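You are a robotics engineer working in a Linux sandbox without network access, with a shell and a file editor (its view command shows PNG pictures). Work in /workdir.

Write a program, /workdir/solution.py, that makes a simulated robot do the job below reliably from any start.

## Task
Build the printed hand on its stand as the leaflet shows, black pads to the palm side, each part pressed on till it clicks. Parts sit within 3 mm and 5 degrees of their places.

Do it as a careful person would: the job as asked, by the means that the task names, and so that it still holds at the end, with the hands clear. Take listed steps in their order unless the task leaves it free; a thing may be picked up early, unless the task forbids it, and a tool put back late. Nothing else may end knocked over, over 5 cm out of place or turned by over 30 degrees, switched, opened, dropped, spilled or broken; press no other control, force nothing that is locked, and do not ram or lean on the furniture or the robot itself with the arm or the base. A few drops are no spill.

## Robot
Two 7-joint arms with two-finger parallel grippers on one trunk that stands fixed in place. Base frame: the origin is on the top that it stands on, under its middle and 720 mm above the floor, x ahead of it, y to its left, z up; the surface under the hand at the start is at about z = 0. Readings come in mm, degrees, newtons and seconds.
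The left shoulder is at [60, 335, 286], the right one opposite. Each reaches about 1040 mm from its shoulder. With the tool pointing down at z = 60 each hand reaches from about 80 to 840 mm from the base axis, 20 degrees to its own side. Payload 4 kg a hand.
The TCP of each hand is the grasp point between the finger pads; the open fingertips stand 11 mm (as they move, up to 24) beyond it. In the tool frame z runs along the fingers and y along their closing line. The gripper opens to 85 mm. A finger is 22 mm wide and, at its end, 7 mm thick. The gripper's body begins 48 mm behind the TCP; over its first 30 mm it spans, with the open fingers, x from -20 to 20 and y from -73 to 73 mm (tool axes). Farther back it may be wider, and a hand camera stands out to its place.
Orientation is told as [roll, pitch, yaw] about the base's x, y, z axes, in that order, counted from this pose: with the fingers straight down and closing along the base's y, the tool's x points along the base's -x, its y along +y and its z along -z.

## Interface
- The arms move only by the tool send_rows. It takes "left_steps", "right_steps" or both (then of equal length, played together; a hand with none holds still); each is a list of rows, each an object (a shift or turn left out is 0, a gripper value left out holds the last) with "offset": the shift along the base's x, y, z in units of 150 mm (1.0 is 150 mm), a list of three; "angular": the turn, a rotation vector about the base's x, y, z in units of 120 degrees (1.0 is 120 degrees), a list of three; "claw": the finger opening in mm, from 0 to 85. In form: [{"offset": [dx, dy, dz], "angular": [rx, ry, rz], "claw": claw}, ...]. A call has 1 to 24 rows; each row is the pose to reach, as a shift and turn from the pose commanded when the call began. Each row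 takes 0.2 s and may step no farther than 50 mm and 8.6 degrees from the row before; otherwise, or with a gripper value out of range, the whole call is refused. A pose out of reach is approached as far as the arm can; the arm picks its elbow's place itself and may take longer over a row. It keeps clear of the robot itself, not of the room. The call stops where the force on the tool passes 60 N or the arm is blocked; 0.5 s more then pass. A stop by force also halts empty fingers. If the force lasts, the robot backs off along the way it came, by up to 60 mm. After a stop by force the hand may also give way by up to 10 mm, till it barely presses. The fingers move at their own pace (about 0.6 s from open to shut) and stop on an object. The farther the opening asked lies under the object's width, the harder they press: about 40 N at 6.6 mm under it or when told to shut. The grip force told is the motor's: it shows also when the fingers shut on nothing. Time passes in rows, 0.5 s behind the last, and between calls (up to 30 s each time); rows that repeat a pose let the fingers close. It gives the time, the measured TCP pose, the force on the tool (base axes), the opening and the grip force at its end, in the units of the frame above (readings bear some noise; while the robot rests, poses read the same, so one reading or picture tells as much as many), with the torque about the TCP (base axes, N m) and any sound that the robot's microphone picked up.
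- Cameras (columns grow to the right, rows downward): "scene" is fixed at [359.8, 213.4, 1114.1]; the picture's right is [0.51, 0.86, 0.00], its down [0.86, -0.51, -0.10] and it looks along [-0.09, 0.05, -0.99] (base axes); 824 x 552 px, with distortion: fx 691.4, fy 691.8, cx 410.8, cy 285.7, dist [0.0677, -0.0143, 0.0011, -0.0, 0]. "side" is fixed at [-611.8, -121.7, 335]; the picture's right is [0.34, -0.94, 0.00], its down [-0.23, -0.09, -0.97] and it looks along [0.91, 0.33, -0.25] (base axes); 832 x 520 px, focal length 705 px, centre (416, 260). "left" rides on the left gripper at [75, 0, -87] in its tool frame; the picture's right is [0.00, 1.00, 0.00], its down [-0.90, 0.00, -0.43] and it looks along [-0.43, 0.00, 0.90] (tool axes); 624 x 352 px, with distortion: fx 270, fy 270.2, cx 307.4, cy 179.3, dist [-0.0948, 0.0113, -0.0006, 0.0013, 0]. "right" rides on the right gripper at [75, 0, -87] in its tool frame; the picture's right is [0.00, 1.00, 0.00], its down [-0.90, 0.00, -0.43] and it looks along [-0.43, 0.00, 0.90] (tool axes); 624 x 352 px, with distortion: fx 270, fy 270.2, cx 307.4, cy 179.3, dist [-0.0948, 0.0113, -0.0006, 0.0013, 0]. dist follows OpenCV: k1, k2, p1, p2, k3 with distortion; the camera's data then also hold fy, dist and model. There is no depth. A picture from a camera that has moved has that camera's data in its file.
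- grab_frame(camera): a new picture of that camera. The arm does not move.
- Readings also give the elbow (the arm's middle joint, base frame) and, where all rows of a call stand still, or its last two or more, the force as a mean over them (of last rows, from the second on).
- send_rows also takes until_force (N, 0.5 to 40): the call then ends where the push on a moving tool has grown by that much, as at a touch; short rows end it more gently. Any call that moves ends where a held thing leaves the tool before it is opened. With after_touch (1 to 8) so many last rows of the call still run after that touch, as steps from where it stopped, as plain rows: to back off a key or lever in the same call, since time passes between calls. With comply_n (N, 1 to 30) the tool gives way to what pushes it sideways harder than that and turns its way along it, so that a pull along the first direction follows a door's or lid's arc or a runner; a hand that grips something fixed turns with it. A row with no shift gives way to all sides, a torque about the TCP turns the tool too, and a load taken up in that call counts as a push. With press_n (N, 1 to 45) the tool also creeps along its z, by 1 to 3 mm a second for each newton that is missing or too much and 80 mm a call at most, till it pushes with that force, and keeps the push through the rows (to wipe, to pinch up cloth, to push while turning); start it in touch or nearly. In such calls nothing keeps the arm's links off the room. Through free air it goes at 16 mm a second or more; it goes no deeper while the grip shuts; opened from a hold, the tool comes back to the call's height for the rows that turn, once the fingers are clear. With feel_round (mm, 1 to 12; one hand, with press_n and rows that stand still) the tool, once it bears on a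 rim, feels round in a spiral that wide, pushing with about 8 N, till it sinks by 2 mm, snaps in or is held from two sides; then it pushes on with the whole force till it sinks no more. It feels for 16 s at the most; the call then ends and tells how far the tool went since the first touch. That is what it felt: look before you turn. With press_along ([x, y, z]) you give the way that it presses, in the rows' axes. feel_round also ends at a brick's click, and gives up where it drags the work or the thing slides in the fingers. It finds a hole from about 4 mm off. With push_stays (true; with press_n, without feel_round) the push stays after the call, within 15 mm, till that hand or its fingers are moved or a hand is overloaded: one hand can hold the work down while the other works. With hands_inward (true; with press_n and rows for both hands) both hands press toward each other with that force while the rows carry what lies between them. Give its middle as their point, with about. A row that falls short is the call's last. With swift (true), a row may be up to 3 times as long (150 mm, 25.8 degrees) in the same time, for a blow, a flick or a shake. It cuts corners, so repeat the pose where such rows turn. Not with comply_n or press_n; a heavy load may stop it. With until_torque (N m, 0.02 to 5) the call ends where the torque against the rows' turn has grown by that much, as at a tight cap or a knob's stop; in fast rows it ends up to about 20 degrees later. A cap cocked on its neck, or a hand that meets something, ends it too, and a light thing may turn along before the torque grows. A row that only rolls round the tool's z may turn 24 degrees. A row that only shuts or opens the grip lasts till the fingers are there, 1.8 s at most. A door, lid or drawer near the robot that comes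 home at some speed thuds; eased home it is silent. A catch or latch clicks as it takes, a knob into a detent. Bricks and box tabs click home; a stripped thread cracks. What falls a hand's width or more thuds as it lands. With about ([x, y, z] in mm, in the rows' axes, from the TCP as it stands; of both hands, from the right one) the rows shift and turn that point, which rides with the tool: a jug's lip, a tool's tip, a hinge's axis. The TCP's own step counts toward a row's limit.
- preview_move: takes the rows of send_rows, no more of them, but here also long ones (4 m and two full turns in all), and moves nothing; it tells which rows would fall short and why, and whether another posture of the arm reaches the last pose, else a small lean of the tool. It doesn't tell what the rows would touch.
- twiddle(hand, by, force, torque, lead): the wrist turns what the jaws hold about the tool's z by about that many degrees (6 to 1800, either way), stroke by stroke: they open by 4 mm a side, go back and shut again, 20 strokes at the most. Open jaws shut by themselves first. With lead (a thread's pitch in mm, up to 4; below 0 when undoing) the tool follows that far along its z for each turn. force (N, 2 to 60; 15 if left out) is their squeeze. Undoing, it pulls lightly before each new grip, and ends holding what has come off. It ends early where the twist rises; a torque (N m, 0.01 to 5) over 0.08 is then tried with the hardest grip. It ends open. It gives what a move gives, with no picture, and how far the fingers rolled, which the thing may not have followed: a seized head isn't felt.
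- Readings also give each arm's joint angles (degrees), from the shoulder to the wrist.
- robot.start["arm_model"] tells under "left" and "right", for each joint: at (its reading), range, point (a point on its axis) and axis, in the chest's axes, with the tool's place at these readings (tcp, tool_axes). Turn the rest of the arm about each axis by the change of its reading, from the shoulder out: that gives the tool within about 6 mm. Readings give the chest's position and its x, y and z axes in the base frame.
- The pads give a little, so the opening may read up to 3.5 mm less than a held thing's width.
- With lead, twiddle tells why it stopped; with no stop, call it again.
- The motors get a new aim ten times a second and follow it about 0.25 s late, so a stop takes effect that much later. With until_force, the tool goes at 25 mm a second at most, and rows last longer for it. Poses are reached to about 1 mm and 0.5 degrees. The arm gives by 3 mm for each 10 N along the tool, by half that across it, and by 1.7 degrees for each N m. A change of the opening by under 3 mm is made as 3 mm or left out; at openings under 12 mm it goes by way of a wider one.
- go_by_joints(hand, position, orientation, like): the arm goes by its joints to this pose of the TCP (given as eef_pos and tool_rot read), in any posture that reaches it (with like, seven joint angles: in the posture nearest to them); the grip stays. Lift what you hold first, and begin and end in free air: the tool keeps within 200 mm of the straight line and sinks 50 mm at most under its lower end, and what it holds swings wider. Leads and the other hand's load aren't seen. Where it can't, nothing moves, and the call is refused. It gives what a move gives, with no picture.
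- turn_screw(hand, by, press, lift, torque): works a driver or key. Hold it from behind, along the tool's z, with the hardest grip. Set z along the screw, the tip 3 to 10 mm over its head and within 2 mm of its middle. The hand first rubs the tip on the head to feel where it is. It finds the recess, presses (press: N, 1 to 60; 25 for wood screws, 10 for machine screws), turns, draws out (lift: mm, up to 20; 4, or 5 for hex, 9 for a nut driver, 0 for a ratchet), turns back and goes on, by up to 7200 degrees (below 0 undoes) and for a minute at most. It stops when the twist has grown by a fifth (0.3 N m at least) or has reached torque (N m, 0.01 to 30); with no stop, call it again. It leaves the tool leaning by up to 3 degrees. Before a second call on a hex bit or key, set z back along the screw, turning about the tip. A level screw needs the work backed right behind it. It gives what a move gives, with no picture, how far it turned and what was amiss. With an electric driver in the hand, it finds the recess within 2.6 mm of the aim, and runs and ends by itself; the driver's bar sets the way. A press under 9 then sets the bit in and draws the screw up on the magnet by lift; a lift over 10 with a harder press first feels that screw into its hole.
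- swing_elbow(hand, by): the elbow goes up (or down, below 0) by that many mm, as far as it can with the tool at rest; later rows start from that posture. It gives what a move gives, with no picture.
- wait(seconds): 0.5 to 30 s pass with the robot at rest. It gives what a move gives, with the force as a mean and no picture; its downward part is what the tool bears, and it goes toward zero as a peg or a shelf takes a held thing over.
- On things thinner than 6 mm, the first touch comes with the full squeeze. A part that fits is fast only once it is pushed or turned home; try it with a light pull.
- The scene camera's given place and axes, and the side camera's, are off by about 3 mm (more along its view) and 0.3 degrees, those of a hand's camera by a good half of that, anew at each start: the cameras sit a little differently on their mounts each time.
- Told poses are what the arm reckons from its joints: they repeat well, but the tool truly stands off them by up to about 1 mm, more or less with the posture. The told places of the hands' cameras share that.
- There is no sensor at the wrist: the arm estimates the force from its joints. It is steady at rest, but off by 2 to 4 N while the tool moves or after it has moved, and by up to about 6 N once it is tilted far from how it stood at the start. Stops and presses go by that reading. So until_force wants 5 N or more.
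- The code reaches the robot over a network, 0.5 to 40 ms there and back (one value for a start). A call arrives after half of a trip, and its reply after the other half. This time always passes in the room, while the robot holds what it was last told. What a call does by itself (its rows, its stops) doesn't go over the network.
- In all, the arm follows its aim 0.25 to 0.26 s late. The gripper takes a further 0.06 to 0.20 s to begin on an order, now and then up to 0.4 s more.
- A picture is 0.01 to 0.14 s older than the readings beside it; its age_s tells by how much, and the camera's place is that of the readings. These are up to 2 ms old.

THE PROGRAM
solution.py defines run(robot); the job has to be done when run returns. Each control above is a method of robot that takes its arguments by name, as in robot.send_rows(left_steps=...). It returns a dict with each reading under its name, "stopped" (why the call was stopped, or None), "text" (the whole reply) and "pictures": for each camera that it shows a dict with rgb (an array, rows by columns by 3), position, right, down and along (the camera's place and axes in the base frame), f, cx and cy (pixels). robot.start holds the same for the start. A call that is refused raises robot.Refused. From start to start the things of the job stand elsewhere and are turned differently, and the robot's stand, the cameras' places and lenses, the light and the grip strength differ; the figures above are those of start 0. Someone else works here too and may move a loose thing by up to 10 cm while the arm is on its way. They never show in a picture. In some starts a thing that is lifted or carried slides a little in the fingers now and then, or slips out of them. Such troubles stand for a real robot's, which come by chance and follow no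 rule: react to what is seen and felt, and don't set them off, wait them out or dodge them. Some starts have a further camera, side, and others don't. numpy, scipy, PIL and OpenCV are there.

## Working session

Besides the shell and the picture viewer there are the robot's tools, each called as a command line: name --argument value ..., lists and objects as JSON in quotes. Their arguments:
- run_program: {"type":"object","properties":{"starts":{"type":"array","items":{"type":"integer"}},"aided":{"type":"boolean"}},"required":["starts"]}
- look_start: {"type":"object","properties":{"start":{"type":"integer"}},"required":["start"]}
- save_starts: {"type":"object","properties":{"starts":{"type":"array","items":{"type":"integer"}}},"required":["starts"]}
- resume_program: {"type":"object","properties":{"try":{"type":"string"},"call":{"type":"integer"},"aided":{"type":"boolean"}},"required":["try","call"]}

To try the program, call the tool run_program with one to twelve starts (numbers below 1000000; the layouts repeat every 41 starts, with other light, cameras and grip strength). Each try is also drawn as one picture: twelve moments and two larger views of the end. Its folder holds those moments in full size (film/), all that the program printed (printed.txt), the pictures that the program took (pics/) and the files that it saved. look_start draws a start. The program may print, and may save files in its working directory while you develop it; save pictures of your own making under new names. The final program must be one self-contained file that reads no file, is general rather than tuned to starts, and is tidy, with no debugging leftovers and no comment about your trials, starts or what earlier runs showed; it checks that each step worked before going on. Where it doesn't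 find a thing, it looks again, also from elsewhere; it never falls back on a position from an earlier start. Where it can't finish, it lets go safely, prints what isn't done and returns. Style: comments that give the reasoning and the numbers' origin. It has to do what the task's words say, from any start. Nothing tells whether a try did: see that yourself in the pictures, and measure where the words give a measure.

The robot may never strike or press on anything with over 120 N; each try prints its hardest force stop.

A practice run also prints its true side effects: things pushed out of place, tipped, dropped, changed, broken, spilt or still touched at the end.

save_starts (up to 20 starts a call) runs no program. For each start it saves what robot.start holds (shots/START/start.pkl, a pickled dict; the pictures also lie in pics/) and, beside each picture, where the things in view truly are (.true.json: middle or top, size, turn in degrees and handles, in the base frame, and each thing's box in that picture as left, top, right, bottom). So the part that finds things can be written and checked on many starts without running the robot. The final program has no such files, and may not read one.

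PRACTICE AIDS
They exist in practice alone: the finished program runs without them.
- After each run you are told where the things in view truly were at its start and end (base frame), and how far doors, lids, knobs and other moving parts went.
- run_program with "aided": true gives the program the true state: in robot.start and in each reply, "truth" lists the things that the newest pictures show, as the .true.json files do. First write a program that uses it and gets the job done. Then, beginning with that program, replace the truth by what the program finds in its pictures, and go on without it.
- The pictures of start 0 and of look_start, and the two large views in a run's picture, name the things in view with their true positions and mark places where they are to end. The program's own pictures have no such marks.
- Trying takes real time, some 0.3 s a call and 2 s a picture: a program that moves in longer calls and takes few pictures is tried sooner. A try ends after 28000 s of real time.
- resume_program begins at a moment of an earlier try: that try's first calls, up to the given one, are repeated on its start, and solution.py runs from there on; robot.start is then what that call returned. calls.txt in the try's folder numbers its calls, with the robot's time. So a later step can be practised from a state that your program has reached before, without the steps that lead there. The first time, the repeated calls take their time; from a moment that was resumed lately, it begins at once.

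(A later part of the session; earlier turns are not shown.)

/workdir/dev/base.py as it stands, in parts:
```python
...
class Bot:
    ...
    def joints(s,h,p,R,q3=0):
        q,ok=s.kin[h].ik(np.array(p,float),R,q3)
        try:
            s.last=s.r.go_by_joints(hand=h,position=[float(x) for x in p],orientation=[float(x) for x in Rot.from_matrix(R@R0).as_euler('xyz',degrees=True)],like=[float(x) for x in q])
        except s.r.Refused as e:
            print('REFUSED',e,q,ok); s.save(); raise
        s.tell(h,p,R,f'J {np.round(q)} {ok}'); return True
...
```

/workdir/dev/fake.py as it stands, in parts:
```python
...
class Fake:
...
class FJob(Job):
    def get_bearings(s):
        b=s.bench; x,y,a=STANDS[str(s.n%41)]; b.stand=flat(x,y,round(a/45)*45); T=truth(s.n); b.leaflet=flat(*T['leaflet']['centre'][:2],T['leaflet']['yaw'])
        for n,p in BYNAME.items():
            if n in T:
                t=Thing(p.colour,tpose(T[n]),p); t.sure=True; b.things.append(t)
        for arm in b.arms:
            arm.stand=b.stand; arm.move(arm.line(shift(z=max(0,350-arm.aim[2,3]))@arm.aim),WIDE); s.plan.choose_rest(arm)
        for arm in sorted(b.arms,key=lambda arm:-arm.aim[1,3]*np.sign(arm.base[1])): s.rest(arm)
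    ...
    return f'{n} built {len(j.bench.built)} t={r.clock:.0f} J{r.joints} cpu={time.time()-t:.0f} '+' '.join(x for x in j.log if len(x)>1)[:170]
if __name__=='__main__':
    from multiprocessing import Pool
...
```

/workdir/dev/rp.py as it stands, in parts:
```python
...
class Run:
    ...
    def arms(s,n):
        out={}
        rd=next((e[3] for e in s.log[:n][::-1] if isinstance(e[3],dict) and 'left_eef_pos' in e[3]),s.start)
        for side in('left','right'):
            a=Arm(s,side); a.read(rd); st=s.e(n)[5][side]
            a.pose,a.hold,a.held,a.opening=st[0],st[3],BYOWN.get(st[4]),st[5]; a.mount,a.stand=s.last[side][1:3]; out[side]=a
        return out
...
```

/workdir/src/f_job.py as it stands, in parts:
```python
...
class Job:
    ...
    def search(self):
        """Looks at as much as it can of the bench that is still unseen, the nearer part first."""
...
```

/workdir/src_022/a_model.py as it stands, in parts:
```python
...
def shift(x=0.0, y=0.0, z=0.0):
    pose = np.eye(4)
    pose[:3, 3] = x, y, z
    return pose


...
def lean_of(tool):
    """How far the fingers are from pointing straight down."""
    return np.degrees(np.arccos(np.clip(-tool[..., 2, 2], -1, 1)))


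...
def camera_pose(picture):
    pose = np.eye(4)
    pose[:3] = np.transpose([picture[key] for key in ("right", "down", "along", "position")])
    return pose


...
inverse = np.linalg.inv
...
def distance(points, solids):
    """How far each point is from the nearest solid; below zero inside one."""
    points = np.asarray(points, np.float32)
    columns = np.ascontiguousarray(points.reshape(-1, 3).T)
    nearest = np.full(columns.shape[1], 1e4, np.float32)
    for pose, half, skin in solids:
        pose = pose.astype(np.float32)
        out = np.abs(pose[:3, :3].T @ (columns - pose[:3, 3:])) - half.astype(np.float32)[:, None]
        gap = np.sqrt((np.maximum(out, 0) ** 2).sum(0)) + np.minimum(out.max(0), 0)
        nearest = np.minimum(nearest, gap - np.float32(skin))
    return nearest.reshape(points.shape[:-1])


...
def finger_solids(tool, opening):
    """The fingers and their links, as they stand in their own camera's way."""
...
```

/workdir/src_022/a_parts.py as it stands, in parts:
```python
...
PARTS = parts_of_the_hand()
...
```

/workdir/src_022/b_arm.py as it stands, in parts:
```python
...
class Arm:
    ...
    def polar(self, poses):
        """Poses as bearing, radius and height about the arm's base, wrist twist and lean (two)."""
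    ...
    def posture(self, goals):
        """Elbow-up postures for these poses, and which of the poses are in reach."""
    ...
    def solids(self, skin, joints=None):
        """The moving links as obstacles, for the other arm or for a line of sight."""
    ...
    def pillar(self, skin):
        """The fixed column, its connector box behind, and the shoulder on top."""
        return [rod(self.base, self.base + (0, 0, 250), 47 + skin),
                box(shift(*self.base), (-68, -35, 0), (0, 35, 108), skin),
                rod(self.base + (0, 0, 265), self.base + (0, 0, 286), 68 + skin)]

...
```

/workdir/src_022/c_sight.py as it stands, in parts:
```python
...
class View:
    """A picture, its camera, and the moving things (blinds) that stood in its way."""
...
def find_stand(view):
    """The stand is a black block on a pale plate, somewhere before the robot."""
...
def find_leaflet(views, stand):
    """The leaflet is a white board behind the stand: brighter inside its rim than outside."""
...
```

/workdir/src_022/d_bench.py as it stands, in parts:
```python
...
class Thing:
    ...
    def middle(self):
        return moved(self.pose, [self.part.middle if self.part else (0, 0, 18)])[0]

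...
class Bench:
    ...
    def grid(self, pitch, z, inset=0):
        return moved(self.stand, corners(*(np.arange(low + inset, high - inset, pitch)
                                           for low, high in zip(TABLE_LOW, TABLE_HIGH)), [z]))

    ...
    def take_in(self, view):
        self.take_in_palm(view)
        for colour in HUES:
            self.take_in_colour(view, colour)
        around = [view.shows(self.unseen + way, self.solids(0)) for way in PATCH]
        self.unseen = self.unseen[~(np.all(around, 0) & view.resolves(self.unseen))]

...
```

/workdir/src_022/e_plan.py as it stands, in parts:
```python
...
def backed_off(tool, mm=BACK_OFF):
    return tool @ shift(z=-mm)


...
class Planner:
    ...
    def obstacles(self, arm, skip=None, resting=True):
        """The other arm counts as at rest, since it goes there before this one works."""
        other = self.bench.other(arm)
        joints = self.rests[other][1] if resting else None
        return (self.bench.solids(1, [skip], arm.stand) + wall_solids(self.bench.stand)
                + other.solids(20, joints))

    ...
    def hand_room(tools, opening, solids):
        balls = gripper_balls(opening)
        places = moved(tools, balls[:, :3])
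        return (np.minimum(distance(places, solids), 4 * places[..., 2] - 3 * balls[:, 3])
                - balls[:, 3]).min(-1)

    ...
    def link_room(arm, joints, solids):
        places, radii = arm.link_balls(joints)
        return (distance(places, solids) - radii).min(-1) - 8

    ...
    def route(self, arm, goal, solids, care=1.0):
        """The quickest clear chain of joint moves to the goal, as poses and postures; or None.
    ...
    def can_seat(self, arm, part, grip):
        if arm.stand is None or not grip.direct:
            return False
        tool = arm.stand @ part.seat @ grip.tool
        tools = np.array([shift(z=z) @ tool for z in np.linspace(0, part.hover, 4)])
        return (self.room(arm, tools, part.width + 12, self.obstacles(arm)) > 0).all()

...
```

run_program --starts '[12300,12305,12307,12309,12311,12318,12321,12322,12323,12324,12327,12329]'

```text
start 12300: the program ran to its end; ended at 1849 s after 677 calls; force stops 0; side effects: none; picture: runs/023_start12300/film.png
truly, at the start (base frame, mm): white palm middle [518.0, 511.0, 47.0], turned -157.0 degrees; long yellow link middle [209.0, -182.0, 21.0], turned -134.0 degrees; long green link middle [430.0, 159.0, 25.0], turned 125.0 degrees; long blue link middle [251.0, 248.0, 26.0], turned 81.0 degrees; long orange link middle [187.0, -37.0, 24.0], turned 19.0 degrees; red thumb link middle [437.0, 356.0, 22.0], turned 140.0 degrees; short yellow link middle [371.0, 452.0, 16.0], turned -134.0 degrees; short green link middle [123.0, 75.0, 18.0], turned -20.0 degrees; short blue link middle [291.0, 88.0, 19.0], turned 54.0 degrees; short orange link middle [223.0, -8.0, 18.0], turned 95.0 degrees; red thumb tip middle [194.0, 79.0, 15.0], turned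 107.0 degrees; yellow fingertip middle [-30.0, -108.0, 12.0], turned 102.0 degrees; green fingertip middle [371.0, 367.0, 13.0], turned 154.0 degrees; blue fingertip middle [498.0, 251.0, 13.0], turned 42.0 degrees; orange fingertip middle [191.0, 166.0, 13.0], turned 18.0 degrees; leaflet middle [552.0, 79.0, 133.0], turned -139.0 degrees
truly, at the end (base frame, mm): white palm middle [285.0, 190.0, 73.0], turned -135.0 degrees; long yellow link middle [320.0, 225.0, 131.0], turned -135.0 degrees; long green link middle [303.0, 208.0, 135.0], turned -136.0 degrees; long blue link middle [287.0, 192.0, 136.0], turned -135.0 degrees; long orange link middle [270.0, 175.0, 134.0], turned -135.0 degrees; red thumb link middle [250.0, 155.0, 88.0], turned -135.0 degrees; short yellow link middle [320.0, 225.0, 157.0], turned -135.0 degrees; short green link middle [76.0, -283.0, 9.0], turned -170.0 degrees; short blue link middle [291.0, 88.0, 19.0], turned 54.0 degrees; short orange link middle [270.0, 175.0, 166.0], turned -135.0 degrees; red thumb tip middle [250.0, 155.0, 115.0], turned -135.0 degrees; yellow fingertip middle [-30.0, -108.0, 12.0], turned 102.0 degrees; green fingertip middle [371.0, 367.0, 13.0], turned 154.0 degrees; blue fingertip middle [498.0, 251.0, 13.0], turned 42.0 degrees; orange fingertip middle [191.0, 166.0, 13.0], turned 18.0 degrees
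Setback: stopped (left hand): the held thing left the tool; the commanded pose is now the measured one.
Setback: stopped (left hand): the held thing left the tool; the commanded pose is now the measured one.
Stopped: the short green link isn't to be found.
Not pressed on: short green link, short blue link, yellow fingertip, orange fingertip, green fingertip, blue fingertip.

start 12305: the program ran to its end; ended at 949 s after 486 calls; force stops 0; side effects: none; picture: runs/023_start12305/film.png
truly, at the start (base frame, mm): white palm middle [505.0, 181.0, 47.0], turned -114.0 degrees; long yellow link middle [198.0, -267.0, 21.0], turned -15.0 degrees; long green link middle [381.0, -211.0, 25.0], turned 47.0 degrees; long blue link middle [293.0, -408.0, 26.0], turned -62.0 degrees; long orange link middle [372.0, -332.0, 24.0], turned 3.0 degrees; red thumb link middle [235.0, 35.0, 22.0], turned 10.0 degrees; short yellow link middle [122.0, 85.0, 16.0], turned 129.0 degrees; short green link middle [241.0, -474.0, 18.0], turned 119.0 degrees; short blue link middle [265.0, -259.0, 19.0], turned -84.0 degrees; short orange link middle [390.0, -458.0, 18.0], turned -53.0 degrees; red thumb tip middle [215.0, -398.0, 15.0], turned 120.0 degrees; yellow fingertip middle [187.0, -505.0, 12.0], turned -99.0 degrees; green fingertip middle [387.0, -124.0, 13.0], turned 152.0 degrees; blue fingertip middle [194.0, 217.0, 13.0], turned -62.0 degrees; orange fingertip middle [202.0, -350.0, 13.0], turned -93.0 degrees; leaflet middle [540.0, -268.0, 133.0], turned -90.0 degrees
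truly, at the end (base frame, mm): white palm middle [267.0, -164.0, 73.0], turned -90.0 degrees; long yellow link middle [267.0, -115.0, 131.0], turned -91.0 degrees; long green link middle [267.0, -138.0, 135.0], turned -90.0 degrees; long blue link middle [267.0, -162.0, 136.0], turned -89.0 degrees; long orange link middle [267.0, -185.0, 134.0], turned -90.0 degrees; red thumb link middle [267.0, -214.0, 88.0], turned -90.0 degrees; short yellow link middle [267.0, -115.0, 157.0], turned -90.0 degrees; short green link middle [267.0, -138.0, 167.0], turned -90.0 degrees; short blue link middle [267.0, -162.0, 171.0], turned -90.0 degrees; short orange link middle [267.0, -185.0, 166.0], turned -90.0 degrees; red thumb tip middle [267.0, -214.0, 115.0], turned -90.0 degrees; yellow fingertip middle [267.0, -115.0, 174.0], turned -90.0 degrees; green fingertip middle [267.0, -138.0, 188.0], turned -90.0 degrees; blue fingertip middle [267.0, -162.0, 193.0], turned -90.0 degrees; orange fingertip middle [267.0, -185.0, 186.0], turned -90.0 degrees
The hand is built.

start 12307: the program ran to its end; ended at 861 s after 423 calls; force stops 0; side effects: none; picture: runs/023_start12307/film.png
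truly, at the start (base frame, mm): white palm middle [183.0, 169.0, 47.0], turned -11.0 degrees; long yellow link middle [387.0, -148.0, 21.0], turned -128.0 degrees; long green link middle [441.0, 110.0, 25.0], turned -4.0 degrees; long blue link middle [316.0, -385.0, 26.0], turned -146.0 degrees; long orange link middle [77.0, -461.0, 24.0], turned -163.0 degrees; red thumb link middle [196.0, -45.0, 22.0], turned -148.0 degrees; short yellow link middle [239.0, -258.0, 16.0], turned 43.0 degrees; short green link middle [82.0, -527.0, 18.0], turned 95.0 degrees; short blue link middle [272.0, -631.0, 19.0], turned -177.0 degrees; short orange link middle [250.0, -393.0, 18.0], turned -106.0 degrees; red thumb tip middle [324.0, -486.0, 15.0], turned 161.0 degrees; yellow fingertip middle [220.0, -487.0, 12.0], turned -87.0 degrees; green fingertip middle [199.0, 14.0, 13.0], turned 65.0 degrees; blue fingertip middle [267.0, 8.0, 13.0], turned -62.0 degrees; orange fingertip middle [361.0, 54.0, 13.0], turned -48.0 degrees; leaflet middle [560.0, -149.0, 133.0], turned -98.0 degrees
truly, at the end (base frame, mm): white palm middle [267.0, -164.0, 73.0], turned -90.0 degrees; long yellow link middle [267.0, -115.0, 131.0], turned -89.0 degrees; long green link middle [267.0, -138.0, 135.0], turned -90.0 degrees; long blue link middle [267.0, -162.0, 136.0], turned -90.0 degrees; long orange link middle [267.0, -185.0, 134.0], turned -90.0 degrees; red thumb link middle [267.0, -214.0, 88.0], turned -90.0 degrees; short yellow link middle [267.0, -115.0, 157.0], turned -90.0 degrees; short green link middle [267.0, -138.0, 167.0], turned -90.0 degrees; short blue link middle [267.0, -162.0, 171.0], turned -90.0 degrees; short orange link middle [267.0, -185.0,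 166.0], turned -90.0 degrees; red thumb tip middle [267.0, -214.0, 115.0], turned -91.0 degrees; yellow fingertip middle [267.0, -115.0, 174.0], turned -90.0 degrees; green fingertip middle [267.0, -138.0, 188.0], turned -90.0 degrees; blue fingertip middle [267.0, -162.0, 193.0], turned -90.0 degrees; orange fingertip middle [267.0, -185.0, 186.0], turned -90.0 degrees
The hand is built.

start 12309: the program ran to its end; ended at 776 s after 407 calls; force stops 0; side effects: none; picture: runs/023_start12309/film.png
truly, at the start (base frame, mm): white palm middle [376.0, 453.0, 47.0], turned 149.0 degrees; long yellow link middle [365.0, 275.0, 21.0], turned 59.0 degrees; long green link middle [298.0, 77.0, 25.0], turned 19.0 degrees; long blue link middle [217.0, 126.0, 26.0], turned 136.0 degrees; long orange link middle [100.0, -207.0, 24.0], turned 21.0 degrees; red thumb link middle [378.0, 152.0, 22.0], turned -64.0 degrees; short yellow link middle [579.0, 406.0, 16.0], turned -166.0 degrees; short green link middle [245.0, -79.0, 18.0], turned -140.0 degrees; short blue link middle [328.0, 365.0, 19.0], turned 103.0 degrees; short orange link middle [173.0, 81.0, 18.0], turned 80.0 degrees; red thumb tip middle [39.0, 149.0, 15.0], turned 31.0 degrees; yellow fingertip middle [165.0, -116.0, 12.0], turned 118.0 degrees; green fingertip middle [259.0, 478.0, 13.0], turned -157.0 degrees; blue fingertip middle [498.0, 421.0, 13.0], turned 12.0 degrees; orange fingertip middle [216.0, 245.0, 13.0], turned 73.0 degrees; leaflet middle [504.0, 22.0, 133.0], turned -129.0 degrees
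truly, at the end (base frame, mm): white palm middle [285.0, 190.0, 73.0], turned -135.0 degrees; long yellow link middle [320.0, 225.0, 131.0], turned -135.0 degrees; long green link middle [303.0, 208.0, 135.0], turned -135.0 degrees; long blue link middle [287.0, 192.0, 136.0], turned -135.0 degrees; long orange link middle [270.0, 175.0, 134.0], turned -135.0 degrees; red thumb link middle [250.0, 155.0, 88.0], turned -135.0 degrees; short yellow link middle [320.0, 225.0, 157.0], turned -135.0 degrees; short green link middle [303.0, 208.0, 167.0], turned -135.0 degrees; short blue link middle [287.0, 192.0, 171.0], turned -135.0 degrees; short orange link middle [270.0, 175.0, 166.0], turned -136.0 degrees; red thumb tip middle [250.0, 155.0, 115.0], turned -135.0 degrees; yellow fingertip middle [320.0, 225.0, 174.0], turned -135.0 degrees; green fingertip middle [303.0, 208.0, 188.0], turned -135.0 degrees; blue fingertip middle [287.0, 192.0, 193.0], turned -135.0 degrees; orange fingertip middle [270.0, 175.0, 186.0], turned -135.0 degrees; leaflet middle [504.0, 22.0, 133.0], turned -129.0 degrees
The hand is built.

start 12311: the program ran to its end; ended at 1254 s after 597 calls; force stops 0; side effects: none; picture: runs/023_start12311/film.png
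truly, at the start (base frame, mm): white palm middle [283.0, 530.0, 47.0], turned -168.0 degrees; long yellow link middle [503.0, 10.0, 21.0], turned 93.0 degrees; long green link middle [385.0, 295.0, 25.0], turned -16.0 degrees; long blue link middle [257.0, 35.0, 26.0], turned 78.0 degrees; long orange link middle [228.0, -134.0, 24.0], turned -78.0 degrees; red thumb link middle [370.0, 246.0, 22.0], turned -104.0 degrees; short yellow link middle [168.0, 252.0, 16.0], turned -177.0 degrees; short green link middle [265.0, -242.0, 18.0], turned -141.0 degrees; short blue link middle [317.0, 36.0, 19.0], turned 34.0 degrees; short orange link middle [159.0, 328.0, 18.0], turned 99.0 degrees; red thumb tip middle [179.0, 151.0, 15.0], turned 10.0 degrees; yellow fingertip middle [181.0, -187.0, 12.0], turned 56.0 degrees; green fingertip middle [108.0, 219.0, 13.0], turned -41.0 degrees; blue fingertip middle [252.0, 366.0, 13.0], turned 88.0 degrees; orange fingertip middle [324.0, 312.0, 13.0], turned 153.0 degrees; leaflet middle [547.0, 290.0, 133.0], turned -89.0 degrees
truly, at the end (base frame, mm): white palm middle [267.0, 186.0, 73.0], turned -90.0 degrees; long yellow link middle [267.0, 235.0, 131.0], turned -90.0 degrees; long green link middle [267.0, 212.0, 135.0], turned -90.0 degrees; long blue link middle [267.0, 188.0, 136.0], turned -91.0 degrees; long orange link middle [267.0, 165.0, 134.0], turned -90.0 degrees; red thumb link middle [267.0, 136.0, 88.0], turned -89.0 degrees; short yellow link middle [267.0, 235.0, 157.0], turned -90.0 degrees; short green link middle [267.0, 212.0, 167.0], turned -90.0 degrees; short blue link middle [267.0, 188.0, 171.0], turned -91.0 degrees; short orange link middle [267.0, 165.0, 166.0], turned -90.0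 degrees; red thumb tip middle [267.0, 136.0, 115.0], turned -90.0 degrees; yellow fingertip middle [267.0, 235.0, 174.0], turned -90.0 degrees; green fingertip middle [267.0, 212.0, 188.0], turned -91.0 degrees; blue fingertip middle [267.0, 188.0, 193.0], turned -90.0 degrees; orange fingertip middle [267.0, 165.0, 186.0], turned -90.0 degrees
Setback: no clear way for the blue fingertip.
Setback: no clear way for the blue fingertip.
Setback: no clear way for the blue fingertip.
Setback: no clear way for the blue fingertip.
Setback: no clear way for the blue fingertip.
Setback: no clear way for the blue fingertip.
Setback: no clear way for the blue fingertip.
Setback: no clear way for the blue fingertip.
The hand is built.

start 12318: the program did not end by itself; ended at 201 s after 76 calls; force stops 0; side effects: none; picture: runs/023_start12318/film.png
truly, at the start (base frame, mm): white palm middle [211.0, 613.0, 47.0], turned -165.0 degrees; long yellow link middle [397.0, -152.0, 21.0], turned 48.0 degrees; long green link middle [242.0, 475.0, 25.0], turned -180.0 degrees; long blue link middle [185.0, -210.0, 26.0], turned -78.0 degrees; long orange link middle [281.0, 58.0, 24.0], turned 67.0 degrees; red thumb link middle [64.0, 505.0, 22.0], turned 80.0 degrees; short yellow link middle [233.0, 714.0, 16.0], turned -6.0 degrees; short green link middle [203.0, -25.0, 18.0], turned 169.0 degrees; short blue link middle [181.0, 158.0, 19.0], turned 122.0 degrees; short orange link middle [193.0, 18.0, 18.0], turned -73.0 degrees; red thumb tip middle [234.0, -183.0, 15.0], turned 135.0 degrees; yellow fingertip middle [145.0, -10.0, 12.0], turned 126.0 degrees; green fingertip middle [238.0, 370.0, 13.0], turned 178.0 degrees; blue fingertip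 middle [340.0, 367.0, 13.0], turned 24.0 degrees; orange fingertip middle [111.0, 232.0, 13.0], turned 105.0 degrees; leaflet middle [514.0, 282.0, 133.0], turned -86.0 degrees
truly, at the end (base frame, mm): white palm middle [211.0, 613.0, 47.0], turned -165.0 degrees; long yellow link middle [397.0, -152.0, 21.0], turned 48.0 degrees; long green link middle [242.0, 475.0, 25.0], turned -180.0 degrees; long blue link middle [185.0, -210.0, 26.0], turned -78.0 degrees; long orange link middle [281.0, 58.0, 24.0], turned 67.0 degrees; red thumb link middle [64.0, 505.0, 22.0], turned 80.0 degrees; short yellow link middle [233.0, 714.0, 16.0], turned -6.0 degrees; short green link middle [203.0, -25.0, 18.0], turned 169.0 degrees; short blue link middle [181.0, 158.0, 19.0], turned 122.0 degrees; short orange link middle [193.0, 18.0, 18.0], turned -73.0 degrees; red thumb tip middle [234.0, -183.0, 15.0], turned 135.0 degrees; yellow fingertip middle [145.0, -10.0, 12.0], turned 126.0 degrees; green fingertip middle [238.0, 370.0, 13.0], turned 178.0 degrees; blue fingertip middle [340.0, 367.0, 13.0], turned 24.0 degrees; orange fingertip middle [111.0, 232.0, 13.0], turned 105.0 degrees

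start 12321: the program ran to its end; ended at 1310 s after 599 calls; force stops 0; side effects: none; picture: runs/023_start12321/film.png
truly, at the start (base frame, mm): white palm middle [363.0, 437.0, 47.0], turned 46.0 degrees; long yellow link middle [257.0, -155.0, 21.0], turned 22.0 degrees; long green link middle [146.0, 348.0, 25.0], turned 65.0 degrees; long blue link middle [233.0, -201.0, 26.0], turned -72.0 degrees; long orange link middle [200.0, -59.0, 24.0], turned -60.0 degrees; red thumb link middle [257.0, 206.0, 22.0], turned -80.0 degrees; short yellow link middle [115.0, 191.0, 16.0], turned 19.0 degrees; short green link middle [115.0, -130.0, 18.0], turned 40.0 degrees; short blue link middle [358.0, -234.0, 19.0], turned -157.0 degrees; short orange link middle [369.0, 53.0, 18.0], turned 22.0 degrees; red thumb tip middle [47.0, -205.0, 15.0], turned -179.0 degrees; yellow fingertip middle [181.0, -347.0, 12.0], turned -141.0 degrees; green fingertip middle [335.0, 233.0, 13.0], turned -175.0 degrees; blue fingertip middle [213.0, 192.0, 13.0], turned 104.0 degrees; orange fingertip middle [185.0, 136.0, 13.0], turned -170.0 degrees; leaflet middle [547.0, 34.0, 133.0], turned -100.0 degrees
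truly, at the end (base frame, mm): white palm middle [267.0, 36.0, 73.0], turned -90.0 degrees; long yellow link middle [267.0, 85.0, 131.0], turned -90.0 degrees; long green link middle [267.0, 62.0, 135.0], turned -90.0 degrees; long blue link middle [267.0, 38.0, 136.0], turned -90.0 degrees; long orange link middle [267.0, 15.0, 134.0], turned -90.0 degrees; red thumb link middle [267.0, -14.0, 88.0], turned -90.0 degrees; short yellow link middle [267.0, 85.0, 157.0], turned -90.0 degrees; short green link middle [267.0, 62.0, 167.0], turned -90.0 degrees; short blue link middle [267.0, 38.0, 171.0], turned -90.0 degrees; short orange link middle [267.0, 15.0, 166.0], turned -90.0 degrees; red thumb tip middle [267.0, -14.0, 115.0], turned -90.0 degrees; yellow fingertip middle [267.0, 85.0, 174.0], turned -89.0 degrees; green fingertip middle [267.0, 62.0, 188.0], turned -91.0 degrees; blue fingertip middle [267.0, 38.0, 193.0], turned -90.0 degrees; orange fingertip middle [267.0, 15.0, 186.0], turned -91.0 degrees
Setback: the short yellow link isn't where it was.
Setback: stopped (right hand): the held thing left the tool; the commanded pose is now the measured one.
Setback: stopped (right hand): the held thing left the tool; the commanded pose is now the measured one.
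Setback: no clear way for the short orange link.
Setback: stopped (left hand): the held thing left the tool; the commanded pose is now the measured one.
The hand is built.

start 12322: the program ran to its end; ended at 1011 s after 440 calls; force stops 0; side effects: none; picture: runs/023_start12322/film.png
truly, at the start (base frame, mm): white palm middle [97.0, 160.0, 47.0], turned 92.0 degrees; long yellow link middle [265.0, -225.0, 21.0], turned 149.0 degrees; long green link middle [421.0, 263.0, 25.0], turned -104.0 degrees; long blue link middle [258.0, -280.0, 26.0], turned -18.0 degrees; long orange link middle [209.0, -244.0, 24.0], turned 95.0 degrees; red thumb link middle [183.0, 24.0, 22.0], turned -52.0 degrees; short yellow link middle [137.0, -29.0, 16.0], turned 91.0 degrees; short green link middle [38.0, -466.0, 18.0], turned 118.0 degrees; short blue link middle [49.0, -80.0, 19.0], turned 102.0 degrees; short orange link middle [223.0, -358.0, 18.0], turned 130.0 degrees; red thumb tip middle [355.0, -291.0, 15.0], turned 84.0 degrees; yellow fingertip middle [97.0, -452.0, 12.0], turned 41.0 degrees; green fingertip middle [125.0, -161.0, 13.0], turned 120.0 degrees; blue fingertip middle [143.0, 112.0, 13.0], turned 111.0 degrees; orange fingertip middle [48.0, -131.0, 13.0], turned 42.0 degrees; leaflet middle [505.0, -54.0, 133.0], turned -83.0 degrees
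truly, at the end (base frame, mm): white palm middle [217.0, -114.0, 73.0], turned -90.0 degrees; long yellow link middle [217.0, -65.0, 131.0], turned -90.0 degrees; long orange link middle [217.0, -135.0, 134.0], turned -90.0 degrees; red thumb link middle [217.0, -164.0, 88.0], turned -90.0 degrees; short yellow link middle [217.0, -65.0, 157.0], turned -90.0 degrees; short green link middle [217.0, -88.0, 167.0], turned -91.0 degrees; short blue link middle [217.0, -112.0, 171.0], turned -90.0 degrees; short orange link middle [217.0, -135.0, 166.0], turned -90.0 degrees; red thumb tip middle [217.0, -164.0, 115.0], turned -90.0 degrees; yellow fingertip middle [217.0, -65.0, 174.0], turned -89.0 degrees; green fingertip middle [217.0, -88.0, 188.0], turned -91.0 degrees; blue fingertip middle [217.0, -112.0, 193.0], turned -90.0 degrees; orange fingertip middle [217.0, -135.0, 186.0], turned -90.0 degrees
Setback: the short green link isn't where it was.
The hand is built.

start 12323: the program ran to its end; ended at 852 s after 357 calls; force stops 0; side effects: none; picture: runs/023_start12323/film.png
truly, at the start (base frame, mm): white palm middle [475.0, 553.0, 47.0], turned -45.0 degrees; long yellow link middle [-18.0, 142.0, 21.0], turned 35.0 degrees; long green link middle [419.0, 382.0, 25.0], turned -15.0 degrees; long blue link middle [383.0, 183.0, 26.0], turned -86.0 degrees; long orange link middle [176.0, 106.0, 24.0], turned -119.0 degrees; red thumb link middle [645.0, 330.0, 22.0], turned 22.0 degrees; short yellow link middle [380.0, 356.0, 16.0], turned 120.0 degrees; short green link middle [211.0, -35.0, 18.0], turned 64.0 degrees; short blue link middle [145.0, 319.0, 19.0], turned 36.0 degrees; short orange link middle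 [165.0, 158.0, 18.0], turned 154.0 degrees; red thumb tip middle [40.0, 75.0, 15.0], turned 179.0 degrees; yellow fingertip middle [91.0, -142.0, 12.0], turned -87.0 degrees; green fingertip middle [380.0, 275.0, 13.0], turned -52.0 degrees; blue fingertip middle [202.0, 308.0, 13.0], turned -32.0 degrees; orange fingertip middle [432.0, 309.0, 13.0], turned -5.0 degrees; leaflet middle [481.0, 77.0, 133.0], turned -137.0 degrees
truly, at the end (base frame, mm): white palm middle [285.0, 190.0, 73.0], turned -135.0 degrees; long yellow link middle [320.0, 225.0, 131.0], turned -135.0 degrees; long green link middle [303.0, 208.0, 135.0], turned -136.0 degrees; long blue link middle [287.0, 192.0, 136.0], turned -135.0 degrees; long orange link middle [270.0, 175.0, 134.0], turned -134.0 degrees; red thumb link middle [250.0, 155.0, 88.0], turned -135.0 degrees; short yellow link middle [320.0, 225.0, 157.0], turned -135.0 degrees; short green link middle [303.0, 208.0, 167.0], turned -135.0 degrees; short blue link middle [145.0, 319.0, 19.0], turned 36.0 degrees; short orange link middle [270.0, 175.0, 166.0], turned -134.0 degrees; red thumb tip middle [250.0, 155.0, 115.0], turned -135.0 degrees; yellow fingertip middle [91.0, -142.0, 12.0], turned -87.0 degrees; green fingertip middle [380.0, 275.0, 13.0], turned -52.0 degrees; blue fingertip middle [202.0, 308.0, 13.0], turned -32.0 degrees; orange fingertip middle [432.0, 309.0, 13.0], turned -5.0 degrees; leaflet middle [481.0, 77.0, 133.0], turned -137.0 degrees
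Setback: right hand out of reach, approached as far as the arm can.
Setback: right hand out of reach, approached as far as the arm can.
Setback: right hand out of reach, approached as far as the arm can.
Setback: right hand out of reach, approached as far as the arm can.
Setback: right hand out of reach, approached as far as the arm can.
Setback: right hand out of reach, approached as far as the arm can.
Setback: right hand out of reach, approached as far as the arm can.
Setback: right hand out of reach, approached as far as the arm can.
Setback: right hand out of reach, approached as far as the arm can.
Setback: right hand out of reach, approached as far as the arm can.
Setback: right hand out of reach, approached as far as the arm can.
Setback: right hand out of reach, approached as far as the arm can.
Stopped: the short blue link isn't on after 12 tries.
Not pressed on: short blue link, yellow fingertip, orange fingertip, green fingertip, blue fingertip.

start 12324: the program ran to its end; ended at 956 s after 441 calls; force stops 0; side effects: none; picture: runs/023_start12324/film.png
truly, at the start (base frame, mm): white palm middle [161.0, 77.0, 47.0], turned -82.0 degrees; long yellow link middle [445.0, -495.0, 21.0], turned 94.0 degrees; long green link middle [267.0, -134.0, 25.0], turned -32.0 degrees; long blue link middle [393.0, -681.0, 26.0], turned 153.0 degrees; long orange link middle [396.0, -458.0, 24.0], turned -31.0 degrees; red thumb link middle [103.0, -187.0, 22.0], turned -54.0 degrees; short yellow link middle [99.0, -114.0, 16.0], turned -160.0 degrees; short green link middle [458.0, -373.0, 18.0], turned -52.0 degrees; short blue link middle [396.0, -315.0, 19.0], turned 37.0 degrees; short orange link middle [215.0, -319.0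, 18.0], turned -81.0 degrees; red thumb tip middle [685.0, -464.0, 15.0], turned -118.0 degrees; yellow fingertip middle [526.0, -352.0, 12.0], turned 13.0 degrees; green fingertip middle [131.0, -31.0, 13.0], turned -164.0 degrees; blue fingertip middle [148.0, -337.0, 13.0], turned 43.0 degrees; orange fingertip middle [28.0, -88.0, 13.0], turned 129.0 degrees; leaflet middle [535.0, -108.0, 133.0], turned -40.0 degrees
truly, at the end (base frame, mm): white palm middle [305.0, -281.0, 73.0], turned -45.0 degrees; long yellow link middle [270.0, -246.0, 131.0], turned -45.0 degrees; long green link middle [287.0, -262.0, 135.0], turned -45.0 degrees; long blue link middle [303.0, -279.0, 136.0], turned -45.0 degrees; long orange link middle [320.0, -296.0, 134.0], turned -45.0 degrees; red thumb link middle [340.0, -316.0, 88.0], turned -46.0 degrees; short yellow link middle [270.0, -246.0, 157.0], turned -45.0 degrees; short green link middle [287.0, -262.0, 167.0], turned -44.0 degrees; short blue link middle [303.0, -279.0, 171.0], turned -45.0 degrees; short orange link middle [320.0, -296.0, 166.0], turned -45.0 degrees; red thumb tip middle [340.0, -316.0, 115.0], turned -45.0 degrees; yellow fingertip middle [270.0, -246.0, 174.0], turned -46.0 degrees; green fingertip middle [287.0, -262.0, 188.0], turned -44.0 degrees; blue fingertip middle [303.0, -279.0, 193.0], turned -44.0 degrees; orange fingertip middle [320.0, -296.0, 186.0], turned -45.0 degrees; leaflet middle [535.0, -108.0, 133.0], turned -40.0 degrees
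Setback: the blue fingertip can't be gripped where it is.
The hand is built.

start 12327: the program ran to its end; ended at 777 s after 384 calls; force stops 0; side effects: none; picture: runs/023_start12327/film.png
truly, at the start (base frame, mm): white palm middle [100.0, 222.0, 47.0], turned -172.0 degrees; long yellow link middle [111.0, -210.0, 21.0], turned 153.0 degrees; long green link middle [137.0, 552.0, 25.0], turned 46.0 degrees; long blue link middle [280.0, -175.0, 26.0], turned 156.0 degrees; long orange link middle [189.0, -206.0, 24.0], turned 98.0 degrees; red thumb link middle [388.0, 143.0, 22.0], turned -1.0 degrees; short yellow link middle [318.0, 466.0, 16.0], turned -160.0 degrees; short green link middle [344.0, 9.0, 18.0], turned 73.0 degrees; short blue link middle [166.0, -310.0, 19.0], turned 179.0 degrees; short orange link middle [168.0, 20.0, 18.0], turned 123.0 degrees; red thumb tip middle [136.0, -106.0, 15.0], turned -97.0 degrees; yellow fingertip middle [249.0, -115.0, 12.0], turned 39.0 degrees; green fingertip middle [251.0, 655.0, 13.0], turned -56.0 degrees; blue fingertip middle [243.0, 337.0, 13.0], turned -120.0 degrees; orange fingertip middle [374.0, 395.0, 13.0], turned 116.0 degrees; leaflet middle [541.0, 37.0, 133.0], turned -98.0 degrees
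truly, at the end (base frame, mm): white palm middle [267.0, 136.0, 73.0], turned -90.0 degrees; long yellow link middle [267.0, 185.0, 131.0], turned -90.0 degrees; long green link middle [267.0, 162.0, 135.0], turned -90.0 degrees; long blue link middle [267.0, 138.0, 136.0], turned -90.0 degrees; long orange link middle [267.0, 115.0, 134.0], turned -90.0 degrees; red thumb link middle [267.0, 86.0, 88.0], turned -90.0 degrees; short yellow link middle [267.0, 185.0, 157.0], turned -90.0 degrees; short green link middle [267.0, 162.0, 167.0], turned -90.0 degrees; short blue link middle [267.0, 138.0, 171.0], turned -91.0 degrees; short orange link middle [267.0, 115.0, 166.0], turned -89.0 degrees; red thumb tip middle [267.0, 86.0, 115.0], turned -90.0 degrees; yellow fingertip middle [267.0, 185.0, 174.0], turned -90.0 degrees; green fingertip middle [267.0, 162.0, 188.0], turned -90.0 degrees; blue fingertip middle [267.0, 138.0, 193.0], turned -91.0 degrees; orange fingertip middle [267.0, 115.0, 186.0], turned -89.0 degrees
The hand is built.

start 12329: the program ran to its end; ended at 1081 s after 476 calls; force stops 0; side effects: none; picture: runs/023_start12329/film.png
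truly, at the start (base frame, mm): white palm middle [296.0, 324.0, 47.0], turned 75.0 degrees; long yellow link middle [187.0, -53.0, 21.0], turned -108.0 degrees; long green link middle [1.0, 269.0, 25.0], turned 22.0 degrees; long blue link middle [237.0, -56.0, 26.0], turned -51.0 degrees; long orange link middle [305.0, 54.0, 24.0], turned -105.0 degrees; red thumb link middle [173.0, 297.0, 22.0], turned 144.0 degrees; short yellow link middle [86.0, 64.0, 16.0], turned -141.0 degrees; short green link middle [241.0, 233.0, 18.0], turned 10.0 degrees; short blue link middle [257.0, -354.0, 19.0], turned -81.0 degrees; short orange link middle [257.0, -153.0, 18.0], turned 44.0 degrees; red thumb tip middle [196.0, -159.0, 15.0], turned -163.0 degrees; yellow fingertip middle [14.0, -194.0, 12.0], turned 39.0 degrees; green fingertip middle [351.0, 177.0, 13.0], turned -30.0 degrees; blue fingertip middle [181.0, 379.0, 13.0], turned 78.0 degrees; orange fingertip middle [293.0, 431.0, 13.0], turned 4.0 degrees; leaflet middle [485.0, 87.0, 133.0], turned -89.0 degrees
truly, at the end (base frame, mm): white palm middle [217.0, 86.0, 73.0], turned -90.0 degrees; long yellow link middle [217.0, 135.0, 131.0], turned -90.0 degrees; long green link middle [217.0, 112.0, 135.0], turned -89.0 degrees; long blue link middle [217.0, 88.0, 136.0], turned -89.0 degrees; long orange link middle [217.0, 65.0, 134.0], turned -90.0 degrees; red thumb link middle [217.0, 36.0, 88.0], turned -90.0 degrees; short yellow link middle [217.0, 135.0, 157.0], turned -90.0 degrees; short green link middle [217.0, 112.0, 167.0], turned -90.0 degrees; short blue link middle [217.0, 88.0, 171.0], turned -90.0 degrees; short orange link middle [217.0, 65.0, 166.0], turned -90.0 degrees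; red thumb tip middle [217.0, 36.0, 115.0], turned -90.0 degrees; yellow fingertip middle [217.0, 135.0, 174.0], turned -89.0 degrees; green fingertip middle [217.0, 112.0, 188.0], turned -90.0 degrees; blue fingertip middle [217.0, 88.0, 193.0], turned -90.0 degrees; orange fingertip middle [217.0, 65.0, 186.0], turned -91.0 degrees
The hand is built.
```

```bash
cd /workdir
d=runs/023_start12318; ls -la $d | cut -c23-; cat $d/printed.txt; tail -8 $d/calls.txt | tr '\n' ';'; ls $d/pics | tail -4; ls -l --time-style=full-iso runs/023_start123{00,09,18}/film.png $d/pics/$(ls $d/pics | tail -1) | cut -c30-
```

```text
gent    4096 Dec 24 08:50 .
gent    4096 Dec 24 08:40 ..
gent    1696 Jan  1  1970 calls.txt
gent    4096 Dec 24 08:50 film
gent 1410663 Jan  1  1970 film.png
gent    4096 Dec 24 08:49 pics
gent       0 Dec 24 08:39 printed.txt
gent   91275 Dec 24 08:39 solution.py
69 189.5 s go_by_joints;70 189.6 s grab_frame;71 193.8 s go_by_joints;72 193.8 s grab_frame;73 196.4 s go_by_joints;74 196.4 s grab_frame;75 201.1 s go_by_joints;76 201.2 s grab_frame;096_left.json
096_left.png
099_left.json
099_left.png
648 1970-01-01 00:00:00.000000000 +0000 runs/023_start12300/film.png
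964 1970-01-01 00:00:00.000000000 +0000 runs/023_start12309/film.png
663 1970-01-01 00:00:00.000000000 +0000 runs/023_start12318/film.png
810 1970-01-01 00:00:00.000000000 +0000 runs/023_start12318/pics/099_left.png
```

```bash
cd /workdir/dev; export OMP_NUM_THREADS=1 OPENBLAS_NUM_THREADS=1; free -m | head -2; cat /sys/fs/cgroup/memory.max /sys/fs/cgroup/memory.peak /sys/fs/cgroup/memory.events 2>/dev/null | tr '\n' ' '; dmesg 2>/dev/null | grep -i -E "oom|killed|segf" | tail -3 | cut -c1-250; cat > t18.py <<'EOF'
from fake import *
import os,resource
d='/workdir/runs/023_start12318'
r=Fake(18); j=FJob(r); j.n=18; j.log=['']; j.get_bearings(); b=j.bench; b.things=[]; b.unseen=b.grid(40,15,20)
mem=lambda:resource.getrusage(0).ru_maxrss//1024
print('mem',mem())
for f in sorted(glob.glob(d+'/pics/*.json')):
    n=int(os.path.basename(f)[:3]); side=os.path.basename(f)[4:-5]
    if n<11: continue
    pic=dict(json.load(open(f)),rgb=cv2.imread(f[:-4]+'png')[...,::-1]); t=time.time()
    if side=='scene': v=View(pic,b.arms[0].solids(0)+b.arms[1].solids(0))
    else: a=b.arms[side=='right']; v=View(pic,finger_solids(camera_pose(pic)@inverse(a.camera),85),a)
    b.take_in(v)
    if n<15: find_stand(v); print('stand',mem()); find_leaflet([v],b.stand); print('leaf',mem())
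print(n,round(time.time()-t,1),mem(),[(t.colour,t.middle().round()[:2]) for t in b.things if not t.sure],len(b.things))
b.look=lambda *a:None
j.search(); print(mem())
EOF
timeout 300 python t18.py
```

```text
               total        used        free      shared  buff/cache   available
Mem:            3984         363        3565          13         294        3621
mem 105
stand 173
leaf 229
99 1.4 297 [('yellow', array([236., 714.])), ('blue', array([ 183., -211.])), ('red', array([ 261., -179.]))] 15
298
```

```bash
cd /workdir/dev; export OMP_NUM_THREADS=1 OPENBLAS_NUM_THREADS=1; cat > seq.py <<'EOF'
# compact call list of an unlogged run: seq.py RUN from to (call numbers)
import json,glob,os,sys
def calls(d):
    d='/workdir/runs/'+d; L=[l.split() for l in open(d+'/calls.txt')]
    it=iter([f for f in sorted(glob.glob(d+'/pics/*.json'),key=lambda f:int(os.path.basename(f).split('_')[0])) if not os.path.basename(f).startswith('000')]); out=[]; t0=0
    for l in L:
        s='%s%.0f'%(l[3][0],float(l[1])-t0)+'!'*(len(l)>4); t0=float(l[1])
        if l[3]=='grab_frame':
            f=next(it); j=json.load(open(f)); b=os.path.basename(f)
            s=b[:5]+('' if b[4]=='s' else str([round(x) for x in j['position']]).replace(' ',''))
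        out.append(s)
    return out
if __name__=='__main__': print(' '.join(calls(sys.argv[1])[int(sys.argv[2]):int(sys.argv[3])]))
EOF
python seq.py 023_start12323 282 312; echo; python seq.py 023_start12311 420 480; cd ..; python - <<'EOF'
import cv2,glob,numpy as np
a=sorted(glob.glob('runs/023_start12323/pics/*right.png'))[-1]; b=sorted(glob.glob('runs/023_start12323/pics/*scene.png'))[-1]
cv2.imwrite('v/m.png',np.hstack([cv2.imread(a),cv2.resize(cv2.imread(b),(525,352))]))
EOF
```

```text
s1 s2 g7 328_l[357,261,330] s1 s3 s2 s3 s2 s2 336_s g8 g4 g4 s1 341_r[213,229,150] s3 s2 344_s g3 346_r[212,227,150] s3 s2 349_s g2 351_r[213,229,150] s3 s2 354_s g3

462_s g5 g4 s2 466_r[363,256,155] s2 g8 469_r[254,435,169] s3 471_r[253,434,114] s1 s2 s1 g2 g1 478_r[253,434,170] s3 s2 s1 s2 483_r[252,434,167] 484_s g10 s1 487_r[368,300,174] s2 g6 490_r[255,435,169] s3 492_r[253,435,114] s2 s2 s1 g2 g1 499_r[253,435,170] s3 s2 s2 s2 504_r[252,434,168] 505_s g6 s1 508_r[390,314,173] s2 g6 511_r[253,434,169] s3 513_r[253,434,115] s1 s2 s1 g2 g1 520_r[253,434,170] s3 s2 s1 s2
```

View /workdir/v/m.png

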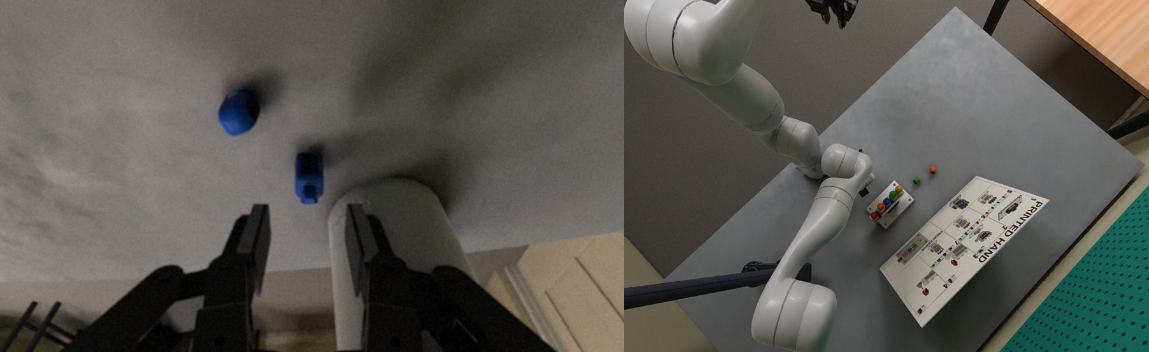

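```bash
cd /workdir/dev; export OMP_NUM_THREADS=1 OPENBLAS_NUM_THREADS=1; sed -n 429,438p ../runs/023_start12311/calls.txt | tr '\n' ';'; echo; cat > t11.py <<'EOF'
from fake import *
def tool(a,f):
    T=camera_pose(json.load(open('/workdir/runs/'+f+'.json')))@inverse(a.camera); T[:3,:3]=Rotation.from_matrix(T[:3,:3]).as_matrix(); return T
r=Fake(11); j=FJob(r); j.n=11; j.log=['']; j.get_bearings(); b=j.bench; p=j.plan; a=b.arms[0]; part=PARTS[-1]; b.built=PARTS[:-1]; b.things=[]
T=tool(a,'023_start12311/pics/471_left'); a.aim=a.pose=backed_off(T); a.joints=a.posture(a.aim[None])[0][0]; a.opening=18.5; a.held=part
print(a.polar(a.aim[None]).round(),a.joints.round())
for g in part.grips:
    if g.direct:
        a.hold=inverse(g.tool); G=shift(z=65)@b.stand@part.seat@g.tool; R=p.route(a,G,p.obstacles(a))
        print(p.can_seat(a,part,g),R and [(a.polar(x[None])[0].round()[:4],q.round()) for x,q in R])
r=Fake(23); j=FJob(r); j.n=23; j.log=['']; j.get_bearings(); b=j.bench; p=j.plan; a=b.arms[1]
T=backed_off(tool(a,'023_start12323/pics/346_right'),-55); q,ok=a.posture(T[None]); S=b.arms[0].pillar(6)
print(T[:3,3].round(),lean_of(T).round(),q.round(),[(p.hand_room(T,36,[s]).round(),p.link_room(a,q,[s]).round()[0]) for s in S+b.arms[0].solids(20)[:1]].__repr__().replace('np.float',''))
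EOF
python t11.py; grep -h -i "refus" ../runs/01[5-8]*/out.txt ../runs/021*/out.txt | cut -c1-260 | head -5
```

```text
429 941.2 s send_rows;430 941.5 s grab_frame;431 942.9 s send_rows;432 944.4 s send_rows;433 945.6 s send_rows;434 947.2 s go_by_joints;435 948.2 s go_by_joints;436 948.4 s grab_frame;437 951.5 s send_rows;438 953.5 s send_rows;
[116 277] REFUSED go_by_joints it found no way there; nothing moved {'hand': 'left', 'position': [321.24849620129004, 31.068104368807255, 68.4976914685075], 'orientation': [-2.5444437451708134e-14, 45.0, 89.99999999999997], 'like': [-24.980609561251764, 66.488
[118 277] REFUSED go_by_joints it found no way there; nothing moved {'hand': 'left', 'position': [321.24849620129004, 31.06810436880725, 68.4976914685075], 'orientation': [-2.5444437451708134e-14, 45.0, 89.99999999999997], 'like': [-24.980609561251764, 66.4886
[168 378] REFUSED go_by_joints it found no way there; nothing moved {'hand': 'right', 'position': [320.9911362379386, -196.0447633096099, 63.74495615090251], 'orientation': [3.81666561775622e-14, 45.00000000000003, -89.99999999999996], 'like': [-42.96044574779
[405 824] REFUSED go_by_joints it found no way there; nothing moved {'hand': 'right', 'position': [205.87420752097168, 329.5068391338167, 126.51346243535379], 'orientation': [0.05007777293798759, -14.963464728535774, -175.5058916362124], 'like': [70.5101614996Traceback (most recent call last):
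  File "/workdir/dev/t11.py", line 5, in <module>
    T=tool(a,'023_start12311/pics/471_left'); a.aim=a.pose=backed_off(T); a.joints=a.posture(a.aim[None])[0][0]; a.opening=18.5; a.held=part
  File "/workdir/dev/t11.py", line 3, in tool
    T=camera_pose(json.load(open('/workdir/runs/'+f+'.json')))@inverse(a.camera); T[:3,:3]=Rotation.from_matrix(T[:3,:3]).as_matrix(); return T
                            ~~~~^^^^^^^^^^^^^^^^^^^^^^^^^^^^
FileNotFoundError: [Errno 2] No such file or directory: '/workdir/runs/023_start12311/pics/471_left.json'
```

```bash
cd /workdir/dev; export OMP_NUM_THREADS=1 OPENBLAS_NUM_THREADS=1; ls ../runs/023_start12311/pics | grep -E "^47[01]" ; ls ../runs/023_start12311/pics | wc -l; df -h /workdir | tail -1; sed -i "s#open('/workdir/runs/'+f+'.json')#open(glob.glob('/workdir/runs/'+f+'*.json')[0])#" t11.py; python t11.py
```

```text
471_right.json
471_right.png
334
/dev/vda        252G  6.5G   75G   8% /Traceback (most recent call last):
  File "/workdir/dev/t11.py", line 5, in <module>
    T=tool(a,'023_start12311/pics/471_left'); a.aim=a.pose=backed_off(T); a.joints=a.posture(a.aim[None])[0][0]; a.opening=18.5; a.held=part
  File "/workdir/dev/t11.py", line 3, in tool
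    T=camera_pose(json.load(open(glob.glob('/workdir/runs/'+f+'*.json')[0])))@inverse(a.camera); T[:3,:3]=Rotation.from_matrix(T[:3,:3]).as_matrix(); return T
                                 ~~~~~~~~~~~~~~~~~~~~~~~~~~~~~~~~~~~~~~^^^
IndexError: list index out of range
```

```bash
cd /workdir/dev; export OMP_NUM_THREADS=1 OPENBLAS_NUM_THREADS=1; sed -i "s/471_left/471_right/; s/a=b.arms\[0\]; part/a=b.arms[1]; part/" t11.py; python t11.py | tr -s ' '; grep -h "REFUSED" ../runs/01[5-8]*/out.txt ../runs/021*/out.txt | cut -d' ' -f3-14 | cut -d'{' -f1 | sort | uniq -c
```

```text
[[ 74. 716. 82. 16. 0. -0.]] [75. 73. 2. 21. -2. 86. 16.]
True [(array([ 71., 638., 222., 19.]), array([72., 50., 1., 44., -1., 86., 19.])), (array([ 68., 559., 272., 22.]), array([68., 36., 1., 62., -0., 82., 22.]))]
True [(array([ 71., 638., 222., -71.]), array([ 72., 50., 1., 44., -1., 86., -71.])), (array([ 68., 559., 272., -158.]), array([ 68., 36., 1., 62., -0., 82., -158.]))]
[150. 315. 31.] 15.0 [[ 74. 56. -6. 72. -9. 42. -125.]] [(64(5.0), 64(60.0)), (64(24.0), 64(194.0)), (64(24.0), 64(26.0)), (64(24.0), 64(15.0))]
      4 REFUSED go_by_joints it found no way there; nothing moved 
```

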